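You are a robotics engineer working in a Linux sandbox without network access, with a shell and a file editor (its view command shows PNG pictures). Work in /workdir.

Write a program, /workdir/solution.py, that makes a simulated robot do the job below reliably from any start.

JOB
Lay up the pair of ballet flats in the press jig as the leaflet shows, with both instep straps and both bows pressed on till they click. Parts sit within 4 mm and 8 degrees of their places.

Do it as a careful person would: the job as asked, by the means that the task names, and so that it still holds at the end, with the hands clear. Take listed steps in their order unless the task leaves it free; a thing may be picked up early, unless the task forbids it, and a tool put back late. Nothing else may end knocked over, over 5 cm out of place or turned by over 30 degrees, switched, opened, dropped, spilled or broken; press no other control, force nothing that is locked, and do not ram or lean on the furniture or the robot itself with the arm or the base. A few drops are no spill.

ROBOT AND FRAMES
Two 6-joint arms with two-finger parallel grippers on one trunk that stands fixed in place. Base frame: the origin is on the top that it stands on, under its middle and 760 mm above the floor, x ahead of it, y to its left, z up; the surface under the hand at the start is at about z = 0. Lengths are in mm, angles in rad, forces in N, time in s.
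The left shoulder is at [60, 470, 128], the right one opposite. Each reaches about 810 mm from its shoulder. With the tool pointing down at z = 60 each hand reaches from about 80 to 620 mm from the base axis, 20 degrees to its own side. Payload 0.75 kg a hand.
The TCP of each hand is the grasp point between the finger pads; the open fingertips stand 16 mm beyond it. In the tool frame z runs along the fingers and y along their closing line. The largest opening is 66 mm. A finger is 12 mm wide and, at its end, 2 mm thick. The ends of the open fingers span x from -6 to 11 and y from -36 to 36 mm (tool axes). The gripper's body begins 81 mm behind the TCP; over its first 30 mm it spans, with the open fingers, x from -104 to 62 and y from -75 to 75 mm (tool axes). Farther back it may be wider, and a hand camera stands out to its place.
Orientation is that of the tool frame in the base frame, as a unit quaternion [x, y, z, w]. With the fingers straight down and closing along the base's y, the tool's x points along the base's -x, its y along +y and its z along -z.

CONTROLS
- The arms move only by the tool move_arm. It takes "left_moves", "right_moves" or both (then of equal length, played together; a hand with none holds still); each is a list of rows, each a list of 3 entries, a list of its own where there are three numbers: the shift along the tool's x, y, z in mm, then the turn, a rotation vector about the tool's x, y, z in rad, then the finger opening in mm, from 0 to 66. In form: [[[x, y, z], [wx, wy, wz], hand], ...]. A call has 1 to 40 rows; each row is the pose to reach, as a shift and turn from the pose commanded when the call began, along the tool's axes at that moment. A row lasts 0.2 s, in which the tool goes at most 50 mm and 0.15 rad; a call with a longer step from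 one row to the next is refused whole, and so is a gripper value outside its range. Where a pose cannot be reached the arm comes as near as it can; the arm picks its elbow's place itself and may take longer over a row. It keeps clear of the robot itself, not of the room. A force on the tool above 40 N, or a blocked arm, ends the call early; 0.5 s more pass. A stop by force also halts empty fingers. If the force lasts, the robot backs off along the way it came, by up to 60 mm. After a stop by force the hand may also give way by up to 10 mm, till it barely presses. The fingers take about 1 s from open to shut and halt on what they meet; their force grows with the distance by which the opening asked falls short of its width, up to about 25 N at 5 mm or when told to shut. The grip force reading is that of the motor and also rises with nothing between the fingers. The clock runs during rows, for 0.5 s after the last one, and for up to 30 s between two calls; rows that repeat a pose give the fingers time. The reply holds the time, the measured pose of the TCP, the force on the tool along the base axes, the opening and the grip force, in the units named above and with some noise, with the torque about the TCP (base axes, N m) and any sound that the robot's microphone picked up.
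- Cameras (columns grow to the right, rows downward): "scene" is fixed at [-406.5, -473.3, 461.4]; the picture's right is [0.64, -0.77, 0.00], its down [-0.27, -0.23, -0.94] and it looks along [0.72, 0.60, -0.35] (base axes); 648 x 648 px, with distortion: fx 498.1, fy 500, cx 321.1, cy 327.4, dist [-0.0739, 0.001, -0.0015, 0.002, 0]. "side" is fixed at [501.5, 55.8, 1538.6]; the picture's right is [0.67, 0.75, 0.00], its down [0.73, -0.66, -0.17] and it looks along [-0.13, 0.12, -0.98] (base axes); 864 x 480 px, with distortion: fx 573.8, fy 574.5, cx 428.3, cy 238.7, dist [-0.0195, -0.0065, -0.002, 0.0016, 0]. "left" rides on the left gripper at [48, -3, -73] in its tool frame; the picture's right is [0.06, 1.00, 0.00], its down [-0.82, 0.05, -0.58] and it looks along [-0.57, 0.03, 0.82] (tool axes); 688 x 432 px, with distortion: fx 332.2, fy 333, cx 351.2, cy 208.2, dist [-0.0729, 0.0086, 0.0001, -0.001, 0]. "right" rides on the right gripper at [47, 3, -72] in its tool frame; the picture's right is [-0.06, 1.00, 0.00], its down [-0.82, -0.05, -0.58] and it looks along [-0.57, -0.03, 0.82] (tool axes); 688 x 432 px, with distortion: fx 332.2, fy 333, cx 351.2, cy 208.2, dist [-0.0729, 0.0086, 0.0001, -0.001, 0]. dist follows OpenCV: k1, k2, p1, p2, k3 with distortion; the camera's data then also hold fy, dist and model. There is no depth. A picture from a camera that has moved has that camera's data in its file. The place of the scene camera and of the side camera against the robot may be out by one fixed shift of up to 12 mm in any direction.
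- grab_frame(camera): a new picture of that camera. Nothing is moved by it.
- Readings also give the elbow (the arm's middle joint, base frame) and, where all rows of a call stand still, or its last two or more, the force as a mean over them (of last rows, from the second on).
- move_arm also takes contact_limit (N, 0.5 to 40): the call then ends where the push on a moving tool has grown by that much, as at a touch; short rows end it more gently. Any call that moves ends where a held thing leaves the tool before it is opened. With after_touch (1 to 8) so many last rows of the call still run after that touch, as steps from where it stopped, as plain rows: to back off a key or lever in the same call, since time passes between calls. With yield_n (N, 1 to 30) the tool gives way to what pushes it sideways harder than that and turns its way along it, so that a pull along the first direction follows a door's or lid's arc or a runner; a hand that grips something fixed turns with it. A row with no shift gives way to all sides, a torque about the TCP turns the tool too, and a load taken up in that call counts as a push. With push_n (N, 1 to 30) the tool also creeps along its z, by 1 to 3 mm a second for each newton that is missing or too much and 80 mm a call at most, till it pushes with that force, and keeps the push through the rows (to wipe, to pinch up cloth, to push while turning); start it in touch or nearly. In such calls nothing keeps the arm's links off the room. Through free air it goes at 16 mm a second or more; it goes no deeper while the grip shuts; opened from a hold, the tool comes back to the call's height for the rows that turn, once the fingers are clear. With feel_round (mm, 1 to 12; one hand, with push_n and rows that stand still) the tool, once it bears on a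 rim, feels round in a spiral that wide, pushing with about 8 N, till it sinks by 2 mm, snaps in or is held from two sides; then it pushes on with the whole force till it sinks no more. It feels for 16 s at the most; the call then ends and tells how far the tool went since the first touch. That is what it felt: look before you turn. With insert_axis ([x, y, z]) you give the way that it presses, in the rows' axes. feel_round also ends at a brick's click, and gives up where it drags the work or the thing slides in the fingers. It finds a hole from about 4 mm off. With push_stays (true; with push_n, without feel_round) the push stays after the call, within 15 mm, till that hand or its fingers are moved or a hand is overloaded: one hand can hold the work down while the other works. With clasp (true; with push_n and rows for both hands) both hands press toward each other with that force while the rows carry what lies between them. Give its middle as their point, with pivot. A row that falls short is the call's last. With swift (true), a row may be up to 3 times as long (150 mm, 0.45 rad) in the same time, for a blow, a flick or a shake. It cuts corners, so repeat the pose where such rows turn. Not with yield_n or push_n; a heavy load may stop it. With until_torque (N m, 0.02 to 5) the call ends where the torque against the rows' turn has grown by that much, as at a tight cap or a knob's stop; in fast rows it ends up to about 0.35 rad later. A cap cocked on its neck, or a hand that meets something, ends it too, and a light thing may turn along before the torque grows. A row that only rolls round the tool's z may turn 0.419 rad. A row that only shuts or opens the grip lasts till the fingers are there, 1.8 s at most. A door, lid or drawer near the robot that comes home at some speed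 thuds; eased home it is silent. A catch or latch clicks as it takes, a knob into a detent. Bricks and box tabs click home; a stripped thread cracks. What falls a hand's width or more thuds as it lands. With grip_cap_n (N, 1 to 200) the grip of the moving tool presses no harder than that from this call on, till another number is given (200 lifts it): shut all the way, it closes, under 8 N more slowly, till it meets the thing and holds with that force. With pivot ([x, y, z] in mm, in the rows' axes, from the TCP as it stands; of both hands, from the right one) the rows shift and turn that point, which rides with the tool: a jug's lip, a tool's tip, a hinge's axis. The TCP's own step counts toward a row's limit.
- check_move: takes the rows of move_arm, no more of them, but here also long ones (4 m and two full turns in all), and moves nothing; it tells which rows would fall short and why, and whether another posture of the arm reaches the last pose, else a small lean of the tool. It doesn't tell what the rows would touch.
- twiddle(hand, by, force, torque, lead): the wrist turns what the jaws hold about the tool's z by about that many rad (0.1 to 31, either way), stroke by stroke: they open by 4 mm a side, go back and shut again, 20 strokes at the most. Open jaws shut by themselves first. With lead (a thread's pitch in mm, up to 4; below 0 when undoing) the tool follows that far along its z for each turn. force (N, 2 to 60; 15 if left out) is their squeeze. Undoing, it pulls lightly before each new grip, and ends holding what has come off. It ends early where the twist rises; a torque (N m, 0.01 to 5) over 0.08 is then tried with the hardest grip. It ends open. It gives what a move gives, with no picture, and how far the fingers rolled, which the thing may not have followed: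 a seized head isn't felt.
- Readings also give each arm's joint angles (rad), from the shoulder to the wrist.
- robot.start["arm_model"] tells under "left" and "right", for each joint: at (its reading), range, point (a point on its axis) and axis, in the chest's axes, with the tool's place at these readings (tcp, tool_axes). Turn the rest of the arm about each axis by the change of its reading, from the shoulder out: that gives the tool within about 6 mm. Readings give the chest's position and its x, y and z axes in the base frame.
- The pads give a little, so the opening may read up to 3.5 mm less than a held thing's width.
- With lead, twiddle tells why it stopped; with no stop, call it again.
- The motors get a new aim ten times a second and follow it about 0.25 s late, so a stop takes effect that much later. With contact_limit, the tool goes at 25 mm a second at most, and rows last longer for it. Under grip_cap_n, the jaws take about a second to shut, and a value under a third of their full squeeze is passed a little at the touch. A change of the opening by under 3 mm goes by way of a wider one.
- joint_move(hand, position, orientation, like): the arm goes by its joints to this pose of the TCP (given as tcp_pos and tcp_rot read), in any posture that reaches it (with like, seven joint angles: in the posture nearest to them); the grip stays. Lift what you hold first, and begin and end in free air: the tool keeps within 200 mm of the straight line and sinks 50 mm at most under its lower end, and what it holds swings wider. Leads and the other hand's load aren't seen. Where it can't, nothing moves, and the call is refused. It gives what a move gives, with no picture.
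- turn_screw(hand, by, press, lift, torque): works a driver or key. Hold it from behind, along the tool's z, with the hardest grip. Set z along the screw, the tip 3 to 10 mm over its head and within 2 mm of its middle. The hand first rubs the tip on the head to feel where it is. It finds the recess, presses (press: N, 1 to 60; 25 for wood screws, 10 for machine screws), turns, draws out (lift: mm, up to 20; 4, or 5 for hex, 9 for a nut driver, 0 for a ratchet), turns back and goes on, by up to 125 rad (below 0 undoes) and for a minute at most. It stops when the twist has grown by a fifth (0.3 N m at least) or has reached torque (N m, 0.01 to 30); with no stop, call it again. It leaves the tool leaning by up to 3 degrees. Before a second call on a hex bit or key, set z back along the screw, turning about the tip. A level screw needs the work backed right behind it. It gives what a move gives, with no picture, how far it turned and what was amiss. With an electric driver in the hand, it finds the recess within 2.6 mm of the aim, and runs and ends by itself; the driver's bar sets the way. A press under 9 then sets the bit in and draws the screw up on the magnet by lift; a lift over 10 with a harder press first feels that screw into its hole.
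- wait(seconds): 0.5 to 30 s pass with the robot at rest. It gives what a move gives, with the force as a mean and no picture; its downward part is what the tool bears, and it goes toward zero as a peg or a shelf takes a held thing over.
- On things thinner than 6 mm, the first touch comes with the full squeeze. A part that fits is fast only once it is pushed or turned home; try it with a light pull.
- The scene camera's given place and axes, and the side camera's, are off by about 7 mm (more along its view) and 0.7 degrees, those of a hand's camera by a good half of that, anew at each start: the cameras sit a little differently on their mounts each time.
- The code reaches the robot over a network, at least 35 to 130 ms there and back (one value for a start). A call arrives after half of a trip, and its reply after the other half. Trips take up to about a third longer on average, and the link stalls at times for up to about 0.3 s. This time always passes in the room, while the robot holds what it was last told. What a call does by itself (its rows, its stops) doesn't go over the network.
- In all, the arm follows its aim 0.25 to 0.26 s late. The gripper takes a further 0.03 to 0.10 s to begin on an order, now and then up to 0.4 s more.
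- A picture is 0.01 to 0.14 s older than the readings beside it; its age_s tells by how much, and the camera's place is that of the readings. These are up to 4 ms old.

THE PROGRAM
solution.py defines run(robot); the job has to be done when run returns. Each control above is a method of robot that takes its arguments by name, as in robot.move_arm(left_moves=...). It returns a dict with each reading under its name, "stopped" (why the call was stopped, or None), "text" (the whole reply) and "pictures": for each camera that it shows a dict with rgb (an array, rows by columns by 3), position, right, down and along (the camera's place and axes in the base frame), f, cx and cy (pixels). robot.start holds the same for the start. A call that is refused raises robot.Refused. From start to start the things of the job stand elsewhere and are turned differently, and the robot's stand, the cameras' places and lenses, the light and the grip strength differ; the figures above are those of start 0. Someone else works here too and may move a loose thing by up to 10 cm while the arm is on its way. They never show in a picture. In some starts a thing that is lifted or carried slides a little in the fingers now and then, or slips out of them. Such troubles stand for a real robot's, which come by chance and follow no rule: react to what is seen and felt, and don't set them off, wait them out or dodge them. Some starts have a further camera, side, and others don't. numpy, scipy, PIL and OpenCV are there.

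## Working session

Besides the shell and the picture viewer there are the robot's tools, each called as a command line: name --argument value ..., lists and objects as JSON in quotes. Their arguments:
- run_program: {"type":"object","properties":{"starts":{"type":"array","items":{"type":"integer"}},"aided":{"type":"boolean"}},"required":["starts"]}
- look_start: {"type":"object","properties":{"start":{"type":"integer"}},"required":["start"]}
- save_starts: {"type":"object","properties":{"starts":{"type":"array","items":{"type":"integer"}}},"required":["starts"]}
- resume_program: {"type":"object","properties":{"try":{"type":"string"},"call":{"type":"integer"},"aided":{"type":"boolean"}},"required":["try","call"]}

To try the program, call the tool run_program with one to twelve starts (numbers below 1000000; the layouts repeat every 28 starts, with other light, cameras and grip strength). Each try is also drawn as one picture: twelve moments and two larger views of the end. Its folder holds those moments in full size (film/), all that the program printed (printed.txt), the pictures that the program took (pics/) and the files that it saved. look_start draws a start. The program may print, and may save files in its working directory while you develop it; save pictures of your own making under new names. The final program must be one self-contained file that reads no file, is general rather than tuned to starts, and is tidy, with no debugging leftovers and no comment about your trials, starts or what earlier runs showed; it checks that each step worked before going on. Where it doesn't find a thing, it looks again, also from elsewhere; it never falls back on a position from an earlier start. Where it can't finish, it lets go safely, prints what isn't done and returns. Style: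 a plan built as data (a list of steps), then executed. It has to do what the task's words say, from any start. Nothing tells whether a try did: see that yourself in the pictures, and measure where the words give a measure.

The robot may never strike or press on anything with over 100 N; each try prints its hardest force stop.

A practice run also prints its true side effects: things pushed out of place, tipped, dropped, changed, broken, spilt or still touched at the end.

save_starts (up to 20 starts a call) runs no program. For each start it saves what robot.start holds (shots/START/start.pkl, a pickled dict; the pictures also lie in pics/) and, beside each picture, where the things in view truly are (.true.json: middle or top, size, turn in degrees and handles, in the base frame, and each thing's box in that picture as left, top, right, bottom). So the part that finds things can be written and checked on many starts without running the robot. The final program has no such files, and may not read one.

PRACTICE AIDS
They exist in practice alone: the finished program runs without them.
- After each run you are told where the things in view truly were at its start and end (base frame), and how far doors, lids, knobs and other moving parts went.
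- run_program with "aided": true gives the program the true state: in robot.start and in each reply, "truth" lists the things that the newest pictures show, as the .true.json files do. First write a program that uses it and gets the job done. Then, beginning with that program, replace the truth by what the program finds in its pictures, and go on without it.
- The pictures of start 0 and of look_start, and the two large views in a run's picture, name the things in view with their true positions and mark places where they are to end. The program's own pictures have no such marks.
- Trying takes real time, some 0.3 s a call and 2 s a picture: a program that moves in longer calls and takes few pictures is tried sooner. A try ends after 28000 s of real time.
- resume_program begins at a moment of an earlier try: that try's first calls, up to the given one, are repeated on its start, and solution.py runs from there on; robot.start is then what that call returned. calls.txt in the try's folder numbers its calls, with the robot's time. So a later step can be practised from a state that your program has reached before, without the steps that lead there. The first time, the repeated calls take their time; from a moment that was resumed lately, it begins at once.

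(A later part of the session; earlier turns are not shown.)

```bash
cd /workdir; cat src/e_picture.py src/f_world.py
```

```text
# ---------------------------------------------------------------- pictures and their edges

# The outline of the finger on the tool's +y side as its camera sees it, with the gripper shut, and what it hides.
FINGER_OUTLINE = np.array([(-25.9, 6.65, -50), (-2.04, -0.13, 15.23), (7.99, 0.17, 16.18), (16.46, 22.22, -29)])
FINGER_COVER = (np.vstack([(-29.6, 7.7, -60), FINGER_OUTLINE[1:], (-26, 60, -50)]),
                np.array([(24.7, 5, -45.3), (24.7, 120, -45.3), (-26, 120, -56), (-26, 6, -56)]))


def finger_points(points, opening):
    points = points + [0, opening / 2, 0]
    return points, points * [1, -1, 1]


def given_pose(data):
    axes = Rotation.from_matrix(np.array([data["right"], data["down"], data["along"]]).T)
    return pose(data["position"], axes.as_matrix())


class Picture:
    """A hand camera's picture, balanced so that the bench is a plain grey."""

    def __init__(self, data, cast=None):
        self.matrix = np.array([[data["f"], 0, data["cx"]], [0, data.get("fy", data["f"]), data["cy"]], [0, 0, 1]])
        self.dist = np.array(data.get("dist", np.zeros(5)), float)
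        self.focal = data["f"]
        self.given_pose = given_pose(data)
        self.size = np.array(data["rgb"].shape[1::-1])
        self.bench = self.bench_colour(data["rgb"])
        cast = self.bench if cast is None else cast
        self.rgb = np.asarray(data["rgb"], np.float32) * np.float32(cast.mean() / cast)
        self.clear = np.ones(self.rgb.shape[:2], np.uint8)

    @staticmethod
    def bench_colour(rgb):
        pixels = rgb[:rgb.shape[0] * 2 // 3:4, ::4].reshape(-1, 3).astype(float)
        plain = (np.abs(tint(pixels)) < 0.22).all(1) & (pixels.min(1) > 70) & (pixels.max(1) < 250)
        return np.median(pixels[plain], 0) if plain.sum() > 50 else np.full(3, 150.0)

    def hide_fingers(self, mount, opening):
        for corners in FINGER_COVER:
            border = np.linspace(corners, np.roll(corners, -1, 0), 12, axis=1).reshape(-1, 3)
            for points in finger_points(border, opening):
                cv2.fillPoly(self.clear, [self.pixels(carry(inv(mount), points)).round().astype(np.int32)], 0)
        self.clear = cv2.erode(self.clear, np.ones((7, 7)), borderValue=0)

    def pixels(self, points):
        """Where points, given in the camera's frame, show."""
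        depth = np.maximum(points[..., 2], 1e-3)
        x, y = np.clip(points[..., 0] / depth, -1.6, 1.6), np.clip(points[..., 1] / depth, -1.6, 1.6)
        k1, k2, p1, p2, k3 = self.dist.tolist()
        (fx, _, cx), (_, fy, cy), _ = self.matrix.tolist()
        r2 = x * x + y * y
        radial = 1 + r2 * (k1 + r2 * (k2 + r2 * k3)) + 2 * (p1 * y + p2 * x)
        return np.stack([(x * radial + p2 * r2) * fx + cx, (y * radial + p1 * r2) * fy + cy], -1)

    def rays(self, pixels):
        xy = cv2.undistortPoints(np.asarray(pixels, float).reshape(-1, 1, 2), self.matrix, self.dist)[:, 0]
        return np.c_[xy, np.ones(len(xy))]

    def sample(self, layer, points, method=cv2.INTER_NEAREST):
        """The values of a layer of the picture at these points; 0 outside of it."""
        shape = points.shape[:-1]
        if not points.size:
            return np.zeros(shape + layer.shape[2:], layer.dtype)
        uv = self.pixels(points).astype(np.float32).reshape(shape[0], -1, 2)
        return cv2.remap(layer, uv, None, method).reshape(shape + layer.shape[2:])

    def shows(self, points):
        return self.sample(self.clear, points) > 0

    def colours(self, points):
        return self.sample(self.rgb, points, cv2.INTER_LINEAR)

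    def layer(self, material):
        """From 0 to 1: how much each pixel looks like the material."""
        number, rgb = MATERIAL_NUMBER[material], cv2.blur(self.rgb, (2, 2))
        levels = np.linspace(-1.5, 1.5, 301)
        table = np.float32(likeness(np.stack(np.meshgrid(levels, levels), -1), number, 0.45))
        alike = cv2.remap(table, (tint(rgb) + 1.5) * 100, None, cv2.INTER_NEAREST)
        brightness, slack = MATERIALS[material][3:]
        off = (np.log((rgb[..., 0] + rgb[..., 1] + rgb[..., 2] + 24) / float(self.bench.sum() + 24)) - brightness) / slack
        return np.minimum(1.6 * alike * np.exp(-0.125 * (off * off) ** 2), 1) * self.clear


def tint(rgb):
    """Red and blue against green, as logarithms: nearly the same in light and shade."""
    return np.log((rgb[..., ::2] + 8) / (rgb[..., 1:2] + 8))


def likeness(tints, materials, slack=1.0):
    """From 0 to 1: how well tints fit the materials with these numbers."""
    centre, spread = MATERIAL_TABLE[materials, :2], slack * MATERIAL_TABLE[materials, 2:3]
    hue = unit(centre)
    off = tints - centre
    along = (off * hue).sum(-1, keepdims=True)
    looser = spread + 0.3 * slack * np.linalg.norm(centre, axis=-1, keepdims=True)
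    return np.exp(-0.5 * ((((off - along * hue) / spread) ** 2).sum(-1) + ((along / looser) ** 2)[..., 0]))


def cast_rays(pieces, rays):
    """The depth and the material that each ray meets first among meshes, each given with its points in view."""
    depth, material = np.full(len(rays), np.inf), np.full(len(rays), MATERIAL_NUMBER["bench"])
    for mesh, points in pieces:
        xy = points[:, :2] / np.maximum(points[:, 2:], 1e-3)
        near = np.flatnonzero(((rays[:, :2] >= xy.min(0)) & (rays[:, :2] <= xy.max(0))).all(1))
        if not len(near):
            continue
        a, b, c = points[mesh.faces].transpose(1, 0, 2)
        sides = np.stack([np.cross(a, b), np.cross(b, c), np.cross(c, a)])
        volume = (sides[0] * c).sum(1)
        shares = np.float32(rays[near]) @ np.float32(sides * np.sign(volume)[:, None]).transpose(0, 2, 1)
        ray, face = np.nonzero(shares.min(0) > 0)
        reach = np.abs(volume[face]) / shares[:, ray, face].sum(0)
        order = np.argsort(-reach)
        order = order[reach[order] < depth[near[ray[order]]]]
        depth[near[ray[order]]] = reach[order]
        material[near[ray[order]]] = np.where(volume[face[order]] < 0, MATERIAL_NUMBER[mesh.material], MATERIAL_NUMBER[mesh.back])
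    return depth, material


def pieces_of(meshes, T):
    return [(mesh, carry(T, mesh.points)) for mesh in meshes]


class Marks:
    """Points on a thing's outlines, in its own frame, with the materials inside and outside of each."""

    def __init__(self, points, tangents, inner, outer):
        self.points, self.tangents, self.inner, self.outer = points, tangents, inner, outer

    @classmethod
    def in_sight(cls, picture, meshes, T, others, most=260):
        """The marks of meshes at the pose T in the camera's frame that neither they nor the other pieces hide."""
        own, rows = pieces_of(meshes, T), []
        for mesh, points in (piece for piece in own if piece[0].marks):
            a, b, c = points[mesh.faces].transpose(1, 0, 2)
            facing = ((np.cross(a, b) * c).sum(1) < 0)[mesh.edge_faces]
            outline = (facing[:, 0] != facing[:, 1]) | (mesh.edge_faces[:, 0] == mesh.edge_faces[:, 1])
            edges = outline & (points[mesh.edges][..., 2] > 10).all(1)
            rows.append(points[np.c_[mesh.edges, mesh.edge_third][edges]])
        start, end, third = np.vstack(rows).transpose(1, 0, 2)
        lengths = np.linalg.norm(end / end[:, 2:] - start / start[:, 2:], axis=1) * picture.focal
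        total = np.r_[0, np.cumsum(np.minimum(lengths, 600))]
        stations = np.arange(1.0, total[-1], np.clip(total[-1] / most, 2.5, 8))
        k = np.searchsorted(total, stations, side="right") - 1
        points = start[k] + ((stations - total[k]) / np.diff(total)[k])[:, None] * (end - start)[k]
        shown = picture.shows(points)
        points, k = points[shown], k[shown]
        tangents = unit(end - start)[k]
        tangents *= np.where((np.cross(points, tangents) * third[k]).sum(1) > 0, -1, 1)[:, None]
        rays, normals = rays_and_normals(points, tangents)
        depth, material = cast_rays(own + others, np.vstack([rays + normals * k / picture.focal for k in (-0.05, -1.5, 1.5)]))
        depth, material = depth.reshape(3, -1), material.reshape(3, -1)
        keep = (depth[0] > points[:, 2] - 2.0) & (material[1] != material[2])
        keep &= np.isin(material[1], [MATERIAL_NUMBER[mesh.material] for mesh in meshes])
        keep &= (material[2] != MATERIAL_NUMBER["lining"]) | (material[1] != MATERIAL_NUMBER["pink"])
        return cls(carry(inv(T), points[keep]), tangents[keep] @ T[:3, :3], material[1, keep], material[2, keep])

    @classmethod
    def of_fingers(cls, opening):
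        shares = (np.linspace(0.1, 0.97, 30), np.linspace(0.15, 0.85, 8), np.linspace(0.03, 0.75, 24))
        sides = np.diff(FINGER_OUTLINE, axis=0)
        points = np.vstack([corner + share[:, None] * side for corner, side, share in zip(FINGER_OUTLINE, sides, shares)])
        tangents = np.repeat(unit(sides), [len(share) for share in shares], axis=0)
        count = 2 * len(points)
        return cls(np.vstack(finger_points(points, opening)), np.vstack([-tangents, tangents * [1, -1, 1]]),
                   np.full(count, MATERIAL_NUMBER["finger"]), np.full(count, MATERIAL_NUMBER["bench"]))

    def slopes(self, picture, T):
        """By how many pixels each mark moves outwards for a step of the thing in its own frame."""
        points = carry(T, self.points)
        _, normals = rays_and_normals(points, self.tangents @ T[:3, :3].T)
        pull = np.c_[normals[:, :2], -(normals * points).sum(1) / points[:, 2]] * picture.focal / points[:, 2:] @ T[:3, :3]
        return np.c_[pull, np.cross(self.points, pull)]

    def strengths(self, picture, T, reach):
        """How much each pixel across the marks looks like their edge, and where exactly such an edge would lie."""
        rays, normals = rays_and_normals(carry(T, self.points), self.tangents @ T[:3, :3].T)
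        along = np.c_[-normals[:, 1], normals[:, 0], normals[:, 2]] / picture.focal
        line = rays[:, None] + normals[:, None] * np.arange(-reach - 3, reach + 4)[None, :, None] / picture.focal
        profile = sum(picture.colours(line + along[:, None] * k) for k in (-1.2, 0, 1.2)) / 3
        slope = (profile[:, 2:] - profile[:, :-2]) / 2
        size, tints = np.linalg.norm(slope, axis=2), tint(profile)
        own, distinct = likeness(tints, self.inner[:, None]), 1 - likeness(MATERIAL_TABLE[self.outer, :2], self.inner)[:, None]
        fit = (0.15 + own[:, 1:-5]) * (0.5 + likeness(tints[:, 5:-1], self.outer[:, None])) / 1.72
        fit *= 1 - 0.85 * distinct ** 2 * own[:, 6:]
        brighter = (MATERIAL_TABLE[self.outer, 3] - MATERIAL_TABLE[self.inner, 3])[:, None]
        fit *= np.where((np.abs(brighter) > 0.33) & (slope[:, 2:-2].sum(2) * brighter < 0), 0.15 + 0.7 * distinct ** 4, 1.0)
        low, middle, high = size[:, 1:-3], size[:, 2:-2], size[:, 3:-1]
        fit *= (middle >= low) & (middle > high) & (middle > 2.5) & picture.shows(line[:, 3:-3])
        offsets = np.arange(-reach, reach + 1) + 0.5 * (low - high) / np.minimum(low - 2 * middle + high, -1e-6)
        return np.minimum(fit * middle / (middle + 12) / 0.35, 1.5), offsets

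    def edges(self, picture, T, reach):
        """For each mark how many pixels outwards its likeliest edge lies, and a weight from 0 to 1."""
        strength, offsets = self.strengths(picture, T, reach)
        best = (strength * np.exp(-0.5 * (np.arange(-reach, reach + 1) / (0.8 * reach)) ** 2)).argmax(1)
        index = np.arange(len(best))
        weight = np.minimum(strength[index, best], 1)
        return np.where(weight > 0, offsets[index, best], 0), weight


def rays_and_normals(points, tangents):
    return points / points[:, 2:], np.c_[unit(np.cross(points, tangents)[:, :2]), np.zeros(len(points))]


def settle_on_edges(slopes, offsets, weights, prior, before, softness):
    """The step that lays marks on their edges, given the step already taken from a prior; and the marks' weights."""
    step = np.zeros(6)
    for _ in range(4):
        robust = weights / (1 + ((offsets - slopes @ step) / softness) ** 2) ** 2
        step = np.linalg.solve(slopes.T @ (slopes * robust[:, None]) + prior, slopes.T @ (robust * offsets) - prior @ before)
        softness = max(0.8 * softness, 1.0)
    return step, robust


def fit_mount(views, mount):
    """Where the camera truly sits in the tool's frame, from pictures of the fingers at several openings."""
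    T, first = inv(mount), mount
    prior = np.diag(np.repeat([5.0, 0.012], 3) ** -2.0) * 0.2
    for reach in (40, 25, 12, 6, 3, 3):
        parts = [(marks.slopes(picture, T), *marks.edges(picture, T, reach)) for picture, marks in views]
        slopes, offsets, weights = (np.concatenate(part) for part in zip(*parts))
        step, robust = settle_on_edges(slopes, offsets, weights, prior, pose_step(first @ T), reach)
        T = T @ step_pose(step)
    return inv(T), np.mean(robust > 0.2)


class Fit:
    """A thing's pose in a picture, found by its edges near an expected pose that has the given covariance."""

    def __init__(self, picture, meshes, expected, covariance, others, dice):
        self.pose, self.quality, self.count = expected, 0.0, 0
        prior = np.linalg.inv(covariance)
        marks = Marks.in_sight(picture, meshes, expected, others)
        if len(marks.points) < 12:
            return
        slopes = marks.slopes(picture, expected)
        doubt = np.sqrt(np.percentile(((slopes @ covariance) * slopes).sum(1), 90))
        if doubt > 1.0:
            self.pose = expected @ step_pose(self.search(picture, marks, slopes, covariance, doubt, dice))
        for reach, anew in ((4, doubt > 1.0), (3, doubt > 4.0), (2, False)):
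            if anew:
                marks = Marks.in_sight(picture, meshes, self.pose, others)
                if len(marks.points) < 12:
                    return
            slopes, (offsets, weights) = marks.slopes(picture, self.pose), marks.edges(picture, self.pose, reach)
            step, robust = settle_on_edges(slopes, offsets, weights, prior, pose_step(inv(expected) @ self.pose), 0.6 * reach)
            self.pose = self.pose @ step_pose(step)
        left = offsets - slopes @ step
        self.marks, self.count = marks, len(left)
        slack = np.hypot(0.85, 0.18 * picture.focal / carry(self.pose, marks.points)[:, 2])
        self.quality = np.mean(np.minimum(weights / 0.4, 1) * np.exp(-0.5 * (left / slack) ** 2))
        self.information = slopes.T @ (slopes * robust[:, None])
        self.pull = slopes.T @ (robust * left)

    def search(self, picture, marks, slopes, covariance, doubt, dice):
        """The best of many steps, drawn ever closer round the best ones so far."""
        reach = int(min(3 * doubt + 3, 60))
        strength = np.float32(marks.strengths(picture, self.pose, reach)[0])
        every = max(len(slopes) // 120, 1)
        strength, scaled = strength[::every], slopes[::every] @ np.linalg.cholesky(covariance)
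        rows, best, blur = np.arange(len(scaled)), np.zeros((1, 6)), max(doubt / 3, 1.0)
        for turn in range(4 + int(np.log2(blur) * 2)):
            layer = gaussian_filter1d(maximum_filter1d(strength, 2 * int(blur / 2) + 1, axis=1), blur, axis=1, mode="constant")
            layer /= np.percentile(layer.max(1), 75) + 1e-6
            shape = np.linalg.inv(np.eye(6) + (turn > 0) * scaled.T @ scaled / len(scaled) / blur ** 2 / 2)
            tries = best[dice.integers(len(best), size=900)] + dice.normal(size=(900, 6)) @ np.linalg.cholesky(shape).T
            tries[:len(best)] = best
            place = np.clip(np.rint(tries @ scaled.T).astype(int) + reach, 0, 2 * reach)
            score = layer[rows, place].mean(1) - 0.004 * (tries ** 2).sum(1)
            best, blur = tries[np.argsort(-score)[:max(40 >> turn, 6)]], max(0.65 * blur, 0.8)
        return np.linalg.cholesky(covariance) @ best[0]


# ---------------------------------------------------------------- what is known of the arms and the things

def spread(across, up, tilt, turn):
    return np.array([across, across, up, tilt, tilt, turn])


# An arm's errors: its joints' zeros, its stand, its flange, and a part that wanders with the posture.
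ARM_SPREAD = np.r_[0.04, 0.015, 0.015, 0.045, 0.04, 0.05, spread(6, 6, 0.006, 0.006), spread(0.6, 0.6, 0.004, 0.004),
                   spread(0.4, 0.4, 0.002, 0.002)]
ARM_SLOT = {hand: slice(24 * k, 24 * k + 24) for k, hand in enumerate(HANDS)}


class Thing:
    """A rigid thing with its pose: in the base frame, or in the tool's frame of the hand that holds it."""

    def __init__(self, kind, side, T):
        self.kind, self.side, self.pose = kind, side, T
        self.holder, self.finder, self.covered, self.quality = None, None, False, 0.0

    @property
    def meshes(self):
        return meshes_of(self.kind, self.side)

    @property
    def points(self):
        return points_of(self.kind, self.side)


class World:
    """One Kalman filter over the errors of both arms and the poses of all things."""

    def __init__(self):
        self.errors = {hand: np.zeros(24) for hand in HANDS}
        self.mounts, self.postures, self.things = {}, {}, []
        self.covariance = np.diag(np.tile(ARM_SPREAD, 2) ** 2)

    @contextlib.contextmanager
    def supposing(self):
        """What is added or taken in within this block is undone after it."""
        things, covariance = list(self.things), self.covariance.copy()
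        errors, poses = {hand: self.errors[hand].copy() for hand in HANDS}, [thing.pose for thing in things]
        postures = dict(self.postures)
        yield
        self.things, self.covariance, self.errors, self.postures = things, covariance, errors, postures
        for thing, T in zip(things, poses):
            thing.pose = T

    def start_anew(self, hand):
        """Forgets the things that only this arm knows, and keeps its errors as a good guess only."""
        for thing in [thing for thing in self.things if thing.finder == hand]:
            self.forget(thing)
        slot = ARM_SLOT[hand]
        self.covariance[slot, slot] = 2 * self.covariance[slot, slot] + 0.01 * np.diag(ARM_SPREAD ** 2)

    def stand_and_flange(self, hand):
        errors, at = self.errors[hand], pose(shoulder(hand))
        return at @ step_pose(errors[6:12]) @ inv(at), step_pose(errors[12:18] + errors[18:])

    def tool(self, hand, q):
        """Where the tool truly is at these joint readings."""
        stand, flange = self.stand_and_flange(hand)
        return stand @ forward(hand, q + self.errors[hand][:6]) @ flange

    def joints(self, hand, T):
        """The joint readings at which the tool truly is at T; None where there are none."""
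        stand, flange = self.stand_and_flange(hand)
        q = inverse(hand, inv(stand) @ T @ inv(flange))
        return None if q is None else q - self.errors[hand][:6]

    def slot(self, thing):
        first = 48 + 6 * self.things.index(thing)
        return slice(first, first + 6)

    def add(self, hand, q, thing, doubt):
        """Adds a thing that this hand's camera has shown, so that its place in plan is as unsure as the hand's."""
        self.things.append(thing)
        self.covariance = np.pad(self.covariance, (0, 6))
        slopes = adjoint(inv(thing.pose) @ self.tool(hand, q)) @ self.tool_slopes(hand, q)
        slopes[2:5] = 0
        self.change_frame(thing, thing.pose, slopes, None)
        self.loosen(thing, doubt)

    def forget(self, thing):
        slot = self.slot(thing)
        self.covariance = np.delete(np.delete(self.covariance, slot, 0), slot, 1)
        self.things.remove(thing)

    def loosen(self, thing, doubt):
        self.covariance[self.slot(thing), self.slot(thing)] += np.diag(doubt ** 2)

    def wander(self, hand, q):
        """In a new posture, part of what the last pictures told about the tool's place no longer holds."""
        keep, self.postures[hand] = np.exp(-1.5 * np.linalg.norm(q - self.postures.get(hand, q))), q
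        slot = slice(ARM_SLOT[hand].stop - 6, ARM_SLOT[hand].stop)
        self.errors[hand][18:] *= keep
        self.covariance[slot] *= keep
        self.covariance[:, slot] *= keep
        self.covariance[slot, slot] += np.diag(ARM_SPREAD[18:] ** 2 * (1 - keep ** 2))

    def tool_slopes(self, hand, q):
        slopes = np.zeros((6, len(self.covariance)))
        slopes[:, ARM_SLOT[hand]] = np.hstack([jacobian(hand, q + self.errors[hand][:6]),
                                               adjoint(inv(self.tool(hand, q)) @ pose(shoulder(hand))), np.eye(6), np.eye(6)])
        return slopes

    def in_tool(self, hand, q, thing):
        """A thing's pose in the tool's frame, and how its step there hangs on the filter's state."""
        T = thing.pose if thing.holder else inv(self.tool(hand, q)) @ thing.pose
        slopes = np.zeros((6, len(self.covariance))) if thing.holder else -adjoint(inv(T)) @ self.tool_slopes(hand, q)
        slopes[:, self.slot(thing)] += np.eye(6)
        return T, slopes

    def change_frame(self, thing, T, slopes, holder):
        change = np.eye(len(self.covariance))
        change[self.slot(thing)] = slopes
        self.covariance = change @ self.covariance @ change.T
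        thing.pose, thing.holder = T, holder

    def take(self, hand, q, thing):
        self.change_frame(thing, *self.in_tool(hand, q, thing), hand)

    def leave(self, hand, q, thing):
        slopes = adjoint(inv(thing.pose)) @ self.tool_slopes(hand, q)
        slopes[:, self.slot(thing)] += np.eye(6)
        self.change_frame(thing, self.tool(hand, q) @ thing.pose, slopes, None)

    def update(self, slopes, information, pull):
        """Takes in a measurement of slopes @ state, given as its information matrix and that times its innovation."""
        linked = self.covariance @ slopes.T
        gain = linked @ np.linalg.inv(np.eye(len(pull)) + information @ slopes @ linked)
        state = gain @ pull
        self.covariance -= gain @ information @ linked.T
        self.covariance = (self.covariance + self.covariance.T) / 2
        for hand in HANDS:
            self.errors[hand] += state[ARM_SLOT[hand]]
        for thing, step in zip(self.things, state[48:].reshape(-1, 6)):
            thing.pose = thing.pose @ step_pose(step)

    def pin(self, thing, T, doubt):
        """Takes in that a thing's pose is T."""
        slopes = np.zeros((6, len(self.covariance)))
        slopes[:, self.slot(thing)] = np.eye(6)
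        self.update(slopes, np.diag(doubt ** -2.0), pose_step(inv(thing.pose) @ T) / doubt ** 2)

    def tie(self, thing, base, place, doubt):
        """Takes in that a thing lies at this place in the frame of another, unless that is too great a surprise."""
        now = inv(base.pose) @ thing.pose
        slopes = np.zeros((6, len(self.covariance)))
        slopes[:, self.slot(thing)], slopes[:, self.slot(base)] = np.eye(6), -adjoint(inv(now))
        step = pose_step(inv(now) @ place)
        if step @ np.linalg.solve(slopes @ self.covariance @ slopes.T + np.diag(doubt ** 2), step) > 40:
            return False
        self.update(slopes, np.diag(doubt ** -2.0), step / doubt ** 2)
        return True
```

```bash
cd /workdir; cat src/g_sight.py src/h_finding.py src/i_room.py
```

```text
# ---------------------------------------------------------------- following things in a picture

class Sight:
    """One picture of a hand's camera, with the joint readings and the opening at which it was taken."""

    def __init__(self, world, hand, q, picture, opening, dice):
        self.world, self.hand, self.q, self.picture, self.dice = world, hand, q, picture, dice
        self.fits = {}
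        picture.hide_fingers(world.mounts[hand], opening)

    @property
    def camera(self):
        return self.world.tool(self.hand, self.q) @ self.world.mounts[self.hand]

    @property
    def things(self):
        return [thing for thing in self.world.things if {thing.holder, thing.finder} <= {None, self.hand}]

    def expected(self, thing):
        return inv(self.world.mounts[self.hand] if thing.holder else self.camera) @ thing.pose

    def share_shown(self, thing):
        points = probes_of("leaflet")[0][0] if thing.kind == "leaflet" else thing.points
        return self.picture.shows(carry(self.expected(thing), points)).mean()

    def size_shown(self, thing):
        return self.share_shown(thing) * np.ptp(thing.points[:, :2], axis=0).sum() / np.linalg.norm(self.expected(thing)[:3, 3])

    def cover(self, thing):
        """The pixels on which a thing should show, with a small margin."""
        mask = np.zeros_like(self.picture.clear)
        points = carry(self.expected(thing), thing.points)
        if thing.kind == "leaflet":
            points = np.linspace(points[:4], np.roll(points[:4], 1, 0), 20).reshape(-1, 3)
        points = points[points[:, 2] > 10]
        if len(points) > 2:
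            cv2.fillConvexPoly(mask, cv2.convexHull(np.int32(self.picture.pixels(points).round())), 1)
        return cv2.dilate(mask, np.ones((5, 5)))

    def others(self, thing):
        """The pieces of the other things that may lie before or behind this one."""
        def box(points):
            xy = points[:, :2] / np.maximum(points[:, 2:], 1e-3)
            return xy.min(0), xy.max(0)

        low, high = box(carry(self.expected(thing), thing.points))
        pieces = []
        for other in self.things:
            if other is not thing:
                T = self.expected(other)
                points = carry(T, other.points)
                start, end = box(points)
                if points[:, 2].max() > 10 and (start < high + 0.05).all() and (end > low - 0.05).all():
                    pieces += pieces_of(other.meshes, T)
        return pieces

    def fit(self, thing, extra=np.zeros(6)):
        """Fits a thing near its expected pose, which may be out by an extra doubt; tells how great a surprise that is."""
        self.world.wander(self.hand, self.q)
        _, slopes = self.world.in_tool(self.hand, self.q, thing)
        expected = self.expected(thing)
        narrow = slopes @ self.world.covariance @ slopes.T + self.floor(thing, expected)
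        wide = narrow + np.diag(extra ** 2)
        fit = Fit(self.picture, thing.meshes, expected, wide, self.others(thing), self.dice)
        step = pose_step(inv(expected) @ fit.pose)
        fit.surprise, fit.jump = step @ np.linalg.solve(wide, step), step @ np.linalg.solve(narrow, step)
        return fit

    @staticmethod
    def floor(thing, T):
        """The covariance that no number of marks brings down, since shapes and edges are only known so well."""
        size = np.ptp(thing.points[:, :2], axis=0)
        ray = inv(T)[:3, 3]
        distance = np.linalg.norm(ray)
        blur = 0.1 + 0.0006 * distance
        floor = np.diag(np.r_[[blur] * 3, 3 * blur / size[1], 3 * blur / size[0], 1.5 * blur / size.max()] ** 2)
        floor[:3, :3] += np.outer(ray, ray) * (2 * blur / size.mean()) ** 2
        return floor

    def take_in(self, thing, fit):
        _, slopes = self.world.in_tool(self.hand, self.q, thing)
        pull = fit.information @ pose_step(inv(self.expected(thing)) @ fit.pose) + fit.pull
        damping = np.linalg.inv(np.eye(6) + fit.information @ self.floor(thing, fit.pose))
        self.world.update(slopes, damping @ fit.information, damping @ pull)

    def follow(self, thing, *extras):
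        """Looks for a thing where it is expected, then ever farther off, and takes in what is seen."""
        extra, fit = None, self.fit(thing)
        for doubt in extras:
            if fit.quality > LOOKS[thing.kind].quality + 0.1 and fit.surprise < 12:
                break
            other = self.fit(thing, doubt)
            if other.surprise < 30 and (other.quality > fit.quality + 0.04 or fit.surprise > 12):
                extra, fit = doubt, other
        self.fits[thing] = fit
        if fit.quality < 0.75 * LOOKS[thing.kind].quality or fit.surprise > 30:
            return False
        if extra is not None and fit.jump > 12:
            self.world.loosen(thing, extra)
        self.take_in(thing, fit)
        return True

    def follow_all(self, but=(), most=5):
        """Follows the things that show largest."""
        things = [thing for thing in self.things if not thing.holder and not thing.covered and thing not in but]
        things = [thing for thing in things if thing.kind != "leaflet" and self.share_shown(thing) > 0.2]
        return [thing for thing in sorted(things, key=self.size_shown, reverse=True)[:most] if self.follow(thing)]


# ---------------------------------------------------------------- finding things in a picture

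# For each kind: the material that betrays it, the height at which it is kept, the share of its edges that shows in a
# true fit, the turns (degrees) that its colour alone cannot tell apart, and the kinds that show the same colour.
Looks = collections.namedtuple("Looks", "material height quality turns alike")
LOOKS = {
    "insole": Looks("insole", PEDESTAL_TOP, 0.78, (0, 180), ()),
    "upper": Looks("pink", 0, 0.58, (0, 180), ()),
    "sole": Looks("sole", 0, 0.70, (0, 180), ("tray",)),
    "jig": Looks("rubber", 0, 0.62, (0, 180), ()),
    "leaflet": Looks("pink", 0, 0.65, (0,), ("upper",)),
    "tray": Looks("wood", 0, 0.65, (0,), ("sole",)),
    "heel": Looks("heel", 0, 0.78, (0, 60, 120, 180, 240, 300), ("upper",)),
    "cushion": Looks("cushion", PEDESTAL_TOP, 0.78, (0, 90), ()),
    "gel": Looks("gel", PEDESTAL_TOP, 0.70, (0, 45, 90, 135), ()),
    "shank": Looks("steel", PEDESTAL_TOP, 0.78, (0,), ("jig",)),
    "strap": Looks("pink", 0, 0.72, (0,), ("upper",)),
    "bow": Looks("gold", 0, 0.60, (0, 30, 60, 90, 120, 150), ("upper", "strap")),
}
LARGE_KINDS = ("insole", "upper", "sole", "jig", "leaflet", "tray")


def on_work_area(points):
    x, y = points[..., 0], np.abs(points[..., 1])
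    from_shoulder = np.hypot(x - shoulder("left")[0], y - shoulder("left")[1])
    return (x > -90) & (from_shoulder < 670) & (from_shoulder > 95) & (np.hypot(x, y) > 55)


@functools.lru_cache(None)
def probes_of(kind):
    """Points that show the kind's material, and points round them that do not, each with the side it is seen from."""
    if kind == "leaflet":
        inside = on_leaflet([(u + du, v + dv) for u, v in LEAFLET_SHOES for du, dv in ((0, 0), (2, 3), (-2, -3))])
        outside = on_leaflet([(u, v) for u in (-160, -50, -10, 30, 60, 141, 170) for v in (25, 50, 75, 100)])
        return [(points, np.tile([-1.0, 0, 0.6], (len(points), 1))) for points in (inside, outside)]
    meshes = [mesh for mesh in meshes_of(kind) if mesh.material == LOOKS[kind].material]
    corners = np.vstack([mesh.points[mesh.faces] for mesh in meshes])
    normals = np.cross(corners[:, 1] - corners[:, 0], corners[:, 2] - corners[:, 0])
    area = np.linalg.norm(normals, axis=1) * (unit(normals)[:, 2] > -0.3)
    dice = np.random.default_rng(0)
    face = np.searchsorted(np.cumsum(area), (np.arange(60) + 0.5) / 60 * area.sum())
    inside = (dice.dirichlet(np.ones(3), 60)[..., None] * corners[face]).sum(1), unit(normals[face])
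    plan = np.zeros((300, 300), np.uint8)
    for triangle in corners:
        cv2.fillConvexPoly(plan, np.int32(triangle[:, :2].round() + 150), 1)
    margin = int(np.clip(np.sqrt(plan.sum()) / 10, 3, 7))
    plan = cv2.dilate(plan, cv2.getStructuringElement(cv2.MORPH_ELLIPSE, (2 * margin + 1,) * 2))
    border = np.vstack(cv2.findContours(plan, cv2.RETR_EXTERNAL, cv2.CHAIN_APPROX_NONE)[0])[:, 0] - 150.0
    border = border[np.linspace(0, len(border), 36, endpoint=False).astype(int)]
    points = corners.reshape(-1, 3)
    distance = np.linalg.norm(border[:, None] - points[:, :2], axis=2)
    nearby = distance < distance.min(1, keepdims=True) + 5
    outward = ring(unit(grown(border, -1) - border), 0)
    outside = np.vstack([ring(border, np.where(nearby, points[:, 2], np.inf).min(1)),
                         ring(border, np.where(nearby, points[:, 2], 0).max(1))])
    return inside, (outside, np.vstack([outward, -outward]) + [0, 0, 0.2])


def colour_scores(picture, layer, camera, kind, places, height):
    """For places (x, y, turn): how much more the kind's material shows on the thing than round it."""
    c, s, zero = np.cos(places[:, 2]), np.sin(places[:, 2]), np.zeros(len(places))
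    turns = np.stack([c, -s, zero, s, c, zero, zero, zero, zero + 1], 1).reshape(-1, 3, 3)
    offsets = ring(places[:, :2], height) - camera[:3, 3]
    to_camera = np.float32(turns.transpose(0, 2, 1) @ camera[:3, :3])
    eyes = np.float32(-(offsets[:, None] @ turns))
    means, shares = [], []
    for points, normals in probes_of(kind):
        rays = np.float32(points) - eyes
        facing = (rays * np.float32(normals)).sum(2) < 0
        value, shown = np.moveaxis(picture.sample(layer, rays @ to_camera), 2, 0) * facing
        means.append(value.sum(1) / (shown.sum(1) + 1))
        shares.append(shown.sum(1) / (facing.sum(1) + 1e-6))
    return (means[0] - means[1]) * np.minimum(np.minimum(*shares) / 0.75, 1) ** 0.7


def colour_places(sight, kind, height, within):
    """Poses at which the colours of the picture would fit a thing of this kind, each with its score."""
    picture, camera, dice, looks = sight.picture, sight.camera, sight.dice, LOOKS[kind]
    layer = picture.layer(looks.material)
    for thing in sight.things:
        if thing.kind in (kind, "leaflet") + looks.alike:
            layer[sight.cover(thing) > 0] = 0
    count, labels, boxes, _ = cv2.connectedComponentsWithStats(np.uint8(layer > 0.5))
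    layer, anchors, found = np.dstack([layer, np.float32(picture.clear)]), probes_of(kind)[0][0], []
    breadth = np.ptp(anchors[:, :2], axis=0)
    for label in 1 + np.argsort(-boxes[1:, cv2.CC_STAT_AREA])[:12]:
        if boxes[label, cv2.CC_STAT_AREA] < 8:
            break
        pixels = np.argwhere(labels == label)[:, ::-1]
        rays = picture.rays(pixels[dice.integers(len(pixels), size=600)]) @ camera[:3, :3].T
        anchor, turn = anchors[dice.integers(len(anchors), size=600)], dice.uniform(-np.pi, np.pi, 600)
        depth = (height + anchor[:, 2] - camera[2, 3]) / np.minimum(rays[:, 2], -1e-3)
        if kind != "leaflet" and len(pixels) * (np.median(depth) / picture.focal) ** 2 < 0.06 * breadth.prod():
            continue
        spot = (camera[:3, 3] + rays * depth[:, None]) @ [1, 1j, 0] - anchor @ [1, 1j, 0] * np.exp(1j * turn)
        places = np.c_[spot.real, spot.imag, turn]
        places = places[within(places)]
        if len(places) < 20:
            continue
        jitter = np.array([0.12 * breadth.min() + 1] * 2 + [0.15])
        for _ in range(4):
            scores = colour_scores(picture, layer, camera, kind, places, height)
            best = np.argsort(-scores)[:16]
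            top, score = places[best], scores[best[0]]
            if score < 0.15:
                break
            places, jitter = np.vstack([top, np.repeat(top, 14, 0) + dice.normal(size=(224, 3)) * jitter]), 0.55 * jitter
        if score > 0.35:
            found.append((score, flat(top[0, 0], top[0, 1], height, top[0, 2])))
    return found


def take_in_all(sights, thing, doubt):
    """Adds a thing and fits it in each of the sights; returns the mean quality of these fits."""
    sights[0].world.add(sights[0].hand, sights[0].q, thing, doubt)
    qualities, weights = [], []
    for sight in sights:
        fit = sight.fit(thing)
        if fit.quality > 0.4 and fit.surprise < 30:
            sight.take_in(thing, fit)
        elif not qualities:
            return 0.0
        qualities.append(fit.quality * (fit.surprise < 30))
        weights.append(fit.count)
    return np.average(qualities, weights=weights) if sum(weights) > (60 if thing.kind in LARGE_KINDS else 14) else 0.0


def best_variant(sights, first, kind, T, doubt):
    """Of the ways in which a thing could lie at T, the one that fits best in the first sight and two good others."""
    stand_in = Thing(kind, 1, T)
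    others = sorted((sight for sight in sights if sight is not first and sight.share_shown(stand_in) > 0.45),
                    key=lambda sight: -sight.size_shown(stand_in))
    chosen, tries = [first] + others[:2], []
    for side in (1, -1) if kind in HANDED else (1,):
        for turn in LOOKS[kind].turns:
            start = T @ flat(0, 0, 0, np.radians(turn))
            with first.world.supposing():
                thing = Thing(kind, side, start)
                quality = take_in_all(chosen, thing, doubt)
            tries.append((quality, side, thing.pose @ pose((0, 0, start[2, 3] - thing.pose[2, 3])), chosen))
    return max(tries, key=lambda entry: entry[0])


def discover(sights, kind, within=on_work_area, astray=False):
    """Adds the things of this kind that the sights show and the world does not know yet; returns them."""
    large, height = kind in LARGE_KINDS, 6.0 if astray else LOOKS[kind].height
    doubt = spread(8 if large else 4, 8 if astray else 0.4, 0.08 if astray else 0.004, 0.08 if large else 0.22)
    places = sorted((entry + (sight,) for sight in sights for entry in colour_places(sight, kind, height, within)),
                    key=lambda entry: -entry[0])
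    tried, new = [], []
    for _, T, sight in places[:14]:
        known = [thing.pose for thing in sight.things if thing.kind == kind and not thing.holder]
        if any(gap(T, other) < (45 if large else 22) for other in known) or sum(gap(T, other) < 15 for other in tried) > 1:
            continue
        tried.append(T)
        quality, side, T, chosen = best_variant(sights, sight, kind, T, doubt)
        if quality > LOOKS[kind].quality:
            new.append(Thing(kind, side, flat(*T[:3, 3], heading(T))))
            new[-1].quality = take_in_all(chosen, new[-1], doubt)
            if kind in ("jig", "leaflet"):
                break
    return new


def find_tray(sights, insole):
    world, T = sights[0].world, insole.pose @ flat(*-INSOLE_ON_TRAY * [1, insole.side], -PEDESTAL_TOP)
    tray = Thing("tray", 1, T)
    chosen = sorted(sights, key=lambda sight: -sight.size_shown(tray))[:3]
    if take_in_all(chosen, tray, spread(3, 0.4, 0.004, 0.02)) < LOOKS["tray"].quality:
        world.forget(tray)


def over(things, margin=0.0):
    """A test of whether points lie, in plan, within the bounds of any of these things."""
    def test(points):
        hits = np.zeros(len(points), bool)
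        for thing in things:
            local = carry(inv(thing.pose), ring(points[:, :2], 0))[:, :2]
            hits |= ((local > thing.points[:, :2].min(0) - margin) & (local < thing.points[:, :2].max(0) + margin)).all(1)
        return hits
    return test


def survey_alone(sights):
    """Works out one arm's errors from the large parts, then finds these anew with the errors known."""
    world, hand = sights[0].world, sights[0].hand

    def near(points):
        return on_work_area(points) & (np.linalg.norm(points[:, :2] - shoulder(hand)[:2], axis=1) < 760)

    for sight in sights:
        sight.follow_all()
        for kind in ("insole", "upper", "sole"):
            for thing in discover([sight], kind, near):
                thing.finder = hand
    world.start_anew(hand)
    for kind in ("insole", "upper", "sole", "jig"):
        for thing in discover(sights, kind, near):
            thing.finder = hand


def join_surveys(world):
    """Makes one thing of each that both arms have found, which ties the arms' frames together."""
    left, right = ([thing for thing in world.things if thing.finder == hand] for hand in HANDS)
    pairs = [(a, b) for a in left for b in right if (a.kind, a.side) == (b.kind, b.side) and gap(a.pose, b.pose) < 100]
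    for pair in sorted(pairs, key=lambda pair: LOOKS[pair[0].kind].quality - min(thing.quality for thing in pair)):
        worse, better = sorted(pair, key=lambda thing: thing.quality)
        if worse in world.things and better in world.things:
            world.tie(worse, better, np.eye(4), spread(1, 1, 0.01, 0.01))
            world.forget(worse)
    for thing in sorted(world.things, key=lambda thing: thing.quality):
        thing.finder = None
        if any(other is not thing and other.kind == thing.kind and gap(other.pose, thing.pose) < 35 for other in world.things):
            world.forget(thing)


def take_stock(sights):
    world = sights[0].world
    for hand in HANDS:
        survey_alone([sight for sight in sights if sight.hand == hand])
    join_surveys(world)
    for kind in ("insole", "upper", "sole"):
        discover(sights, kind)
    for insole in [thing for thing in world.things if thing.kind == "insole"]:
        find_tray(sights, insole)
    discover(sights, "leaflet")
    for sight in sights:
        sight.follow_all()
    trays = [thing for thing in world.things if thing.kind == "tray"]
    for kind in ("heel", "strap", "bow", "cushion", "gel", "shank"):
        discover(sights, kind, over(trays) if LOOKS[kind].height else on_work_area)


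# ---------------------------------------------------------------- room to move

# Balls (x, y, z, radius) that enclose the gripper's body, and the finger on its +y side when shut.
BODY_BALLS = np.array([(0, 50, -102, 32), (0, -50, -102, 32), (0, 0, -105, 38), (44, 0, -88, 24), (-76, 0, -110, 34),
                       (-42, 0, -122, 34), (0, 0, -150, 42), (0, 0, -200, 45)], float)
FINGER_BALLS = np.array([(3, 0.5, 13, 3), (2, 1.5, 4, 6), (0, 4, -10, 10), (0, 8, -28, 15), (0, 12, -56, 24)], float)
TRUNK = (((0, 0, 0), (0, 0, 70), 56), ((0, 0, 70), (-60, 0, 700), 36))
EASEL_DEPTH, EASEL_HEIGHT = 175.0, 266.0


def box_distance(points, low, high):
    beyond = np.maximum(low - points, points - high)
    return np.linalg.norm(np.maximum(beyond, 0), axis=1) + np.minimum(beyond.max(1), 0)


def rod_distance(points, start, end, radius):
    start, along = np.asarray(start, float), np.subtract(end, start)
    share = np.clip((points - start) @ along / (along @ along), 0, 1)
    return np.linalg.norm(points - start - share[:, None] * along, axis=1) - radius


def thing_distance(thing, points):
    local = carry(inv(thing.pose), points)
    if thing.kind == "leaflet":
        before = local @ [-np.cos(LEAFLET_LEAN), 0, np.sin(LEAFLET_LEAN)]
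        return np.maximum(before, box_distance(local, np.array([0, -212, 0]), np.array([EASEL_DEPTH, 212, EASEL_HEIGHT])))
    return box_distance(local, thing.points.min(0), thing.points.max(0))


def ground(things, points):
    """The height of what lies under each of these points."""
    view = inv(pose([*points[:, :2].mean(0), 2000], TOOL_DOWN))
    pieces = [piece for thing in things if thing.kind != "leaflet" for piece in pieces_of(thing.meshes, view @ thing.pose)]
    rays = carry(view, points)
    return np.maximum(2000 - cast_rays(pieces, rays / rays[:, 2:])[0], 0)


def placed(T, balls):
    return np.c_[carry(T, balls[:, :3]), balls[:, 3]]


def finger_balls(opening):
    one = FINGER_BALLS + [0, opening / 2, 0, 0]
    return np.vstack([one, one * [1, -1, 1, 1]])


def load_balls(thing, T):
    """A thing's bounds as a grid of balls without size, for its pose T."""
    low, high = thing.points.min(0), thing.points.max(0)
    grid = np.meshgrid(*[np.linspace(a, b, 2 + int((b - a) / 45)) for a, b in zip(low, high)], 0)
    return placed(T, np.stack(grid, -1).reshape(-1, 4))


def link_balls(hand, q):
    _, (base, _, elbow, wrist, _, _), _ = linkage(hand, q)
    return ring(np.vstack([np.linspace(base, elbow, 5), np.linspace(elbow, wrist, 5)[1:-1]]), 42)


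def room_among(things, balls):
    """The least distance between balls and things, or the bench."""
    distances = [balls[:, 2]] + [thing_distance(thing, balls[:, :3]) for thing in things]
    return (np.min(distances, axis=0) - balls[:, 3]).min()


def room_in_cell(world, hand, balls):
    """The least distance between a hand's balls and what stands tall: the trunk, the arm's own base, the easel."""
    base = shoulder(hand) * [1, 1, 0]
    distances = [rod_distance(balls[:, :3], *rod) for rod in TRUNK + ((base, base + [0, 0, 120], 58),)]
    distances += [thing_distance(thing, balls[:, :3]) for thing in world.things if thing.kind == "leaflet"]
    return (np.min(distances, axis=0) - balls[:, 3]).min()


def room_for_arm(world, hand, q, extra):
    """The same for a whole arm at these joint readings, with further balls given in its tool's frame."""
    balls = placed(world.tool(hand, q), np.vstack([BODY_BALLS, extra]))
    return room_in_cell(world, hand, np.vstack([balls, link_balls(hand, q + world.errors[hand][:6])[4:]]))
```

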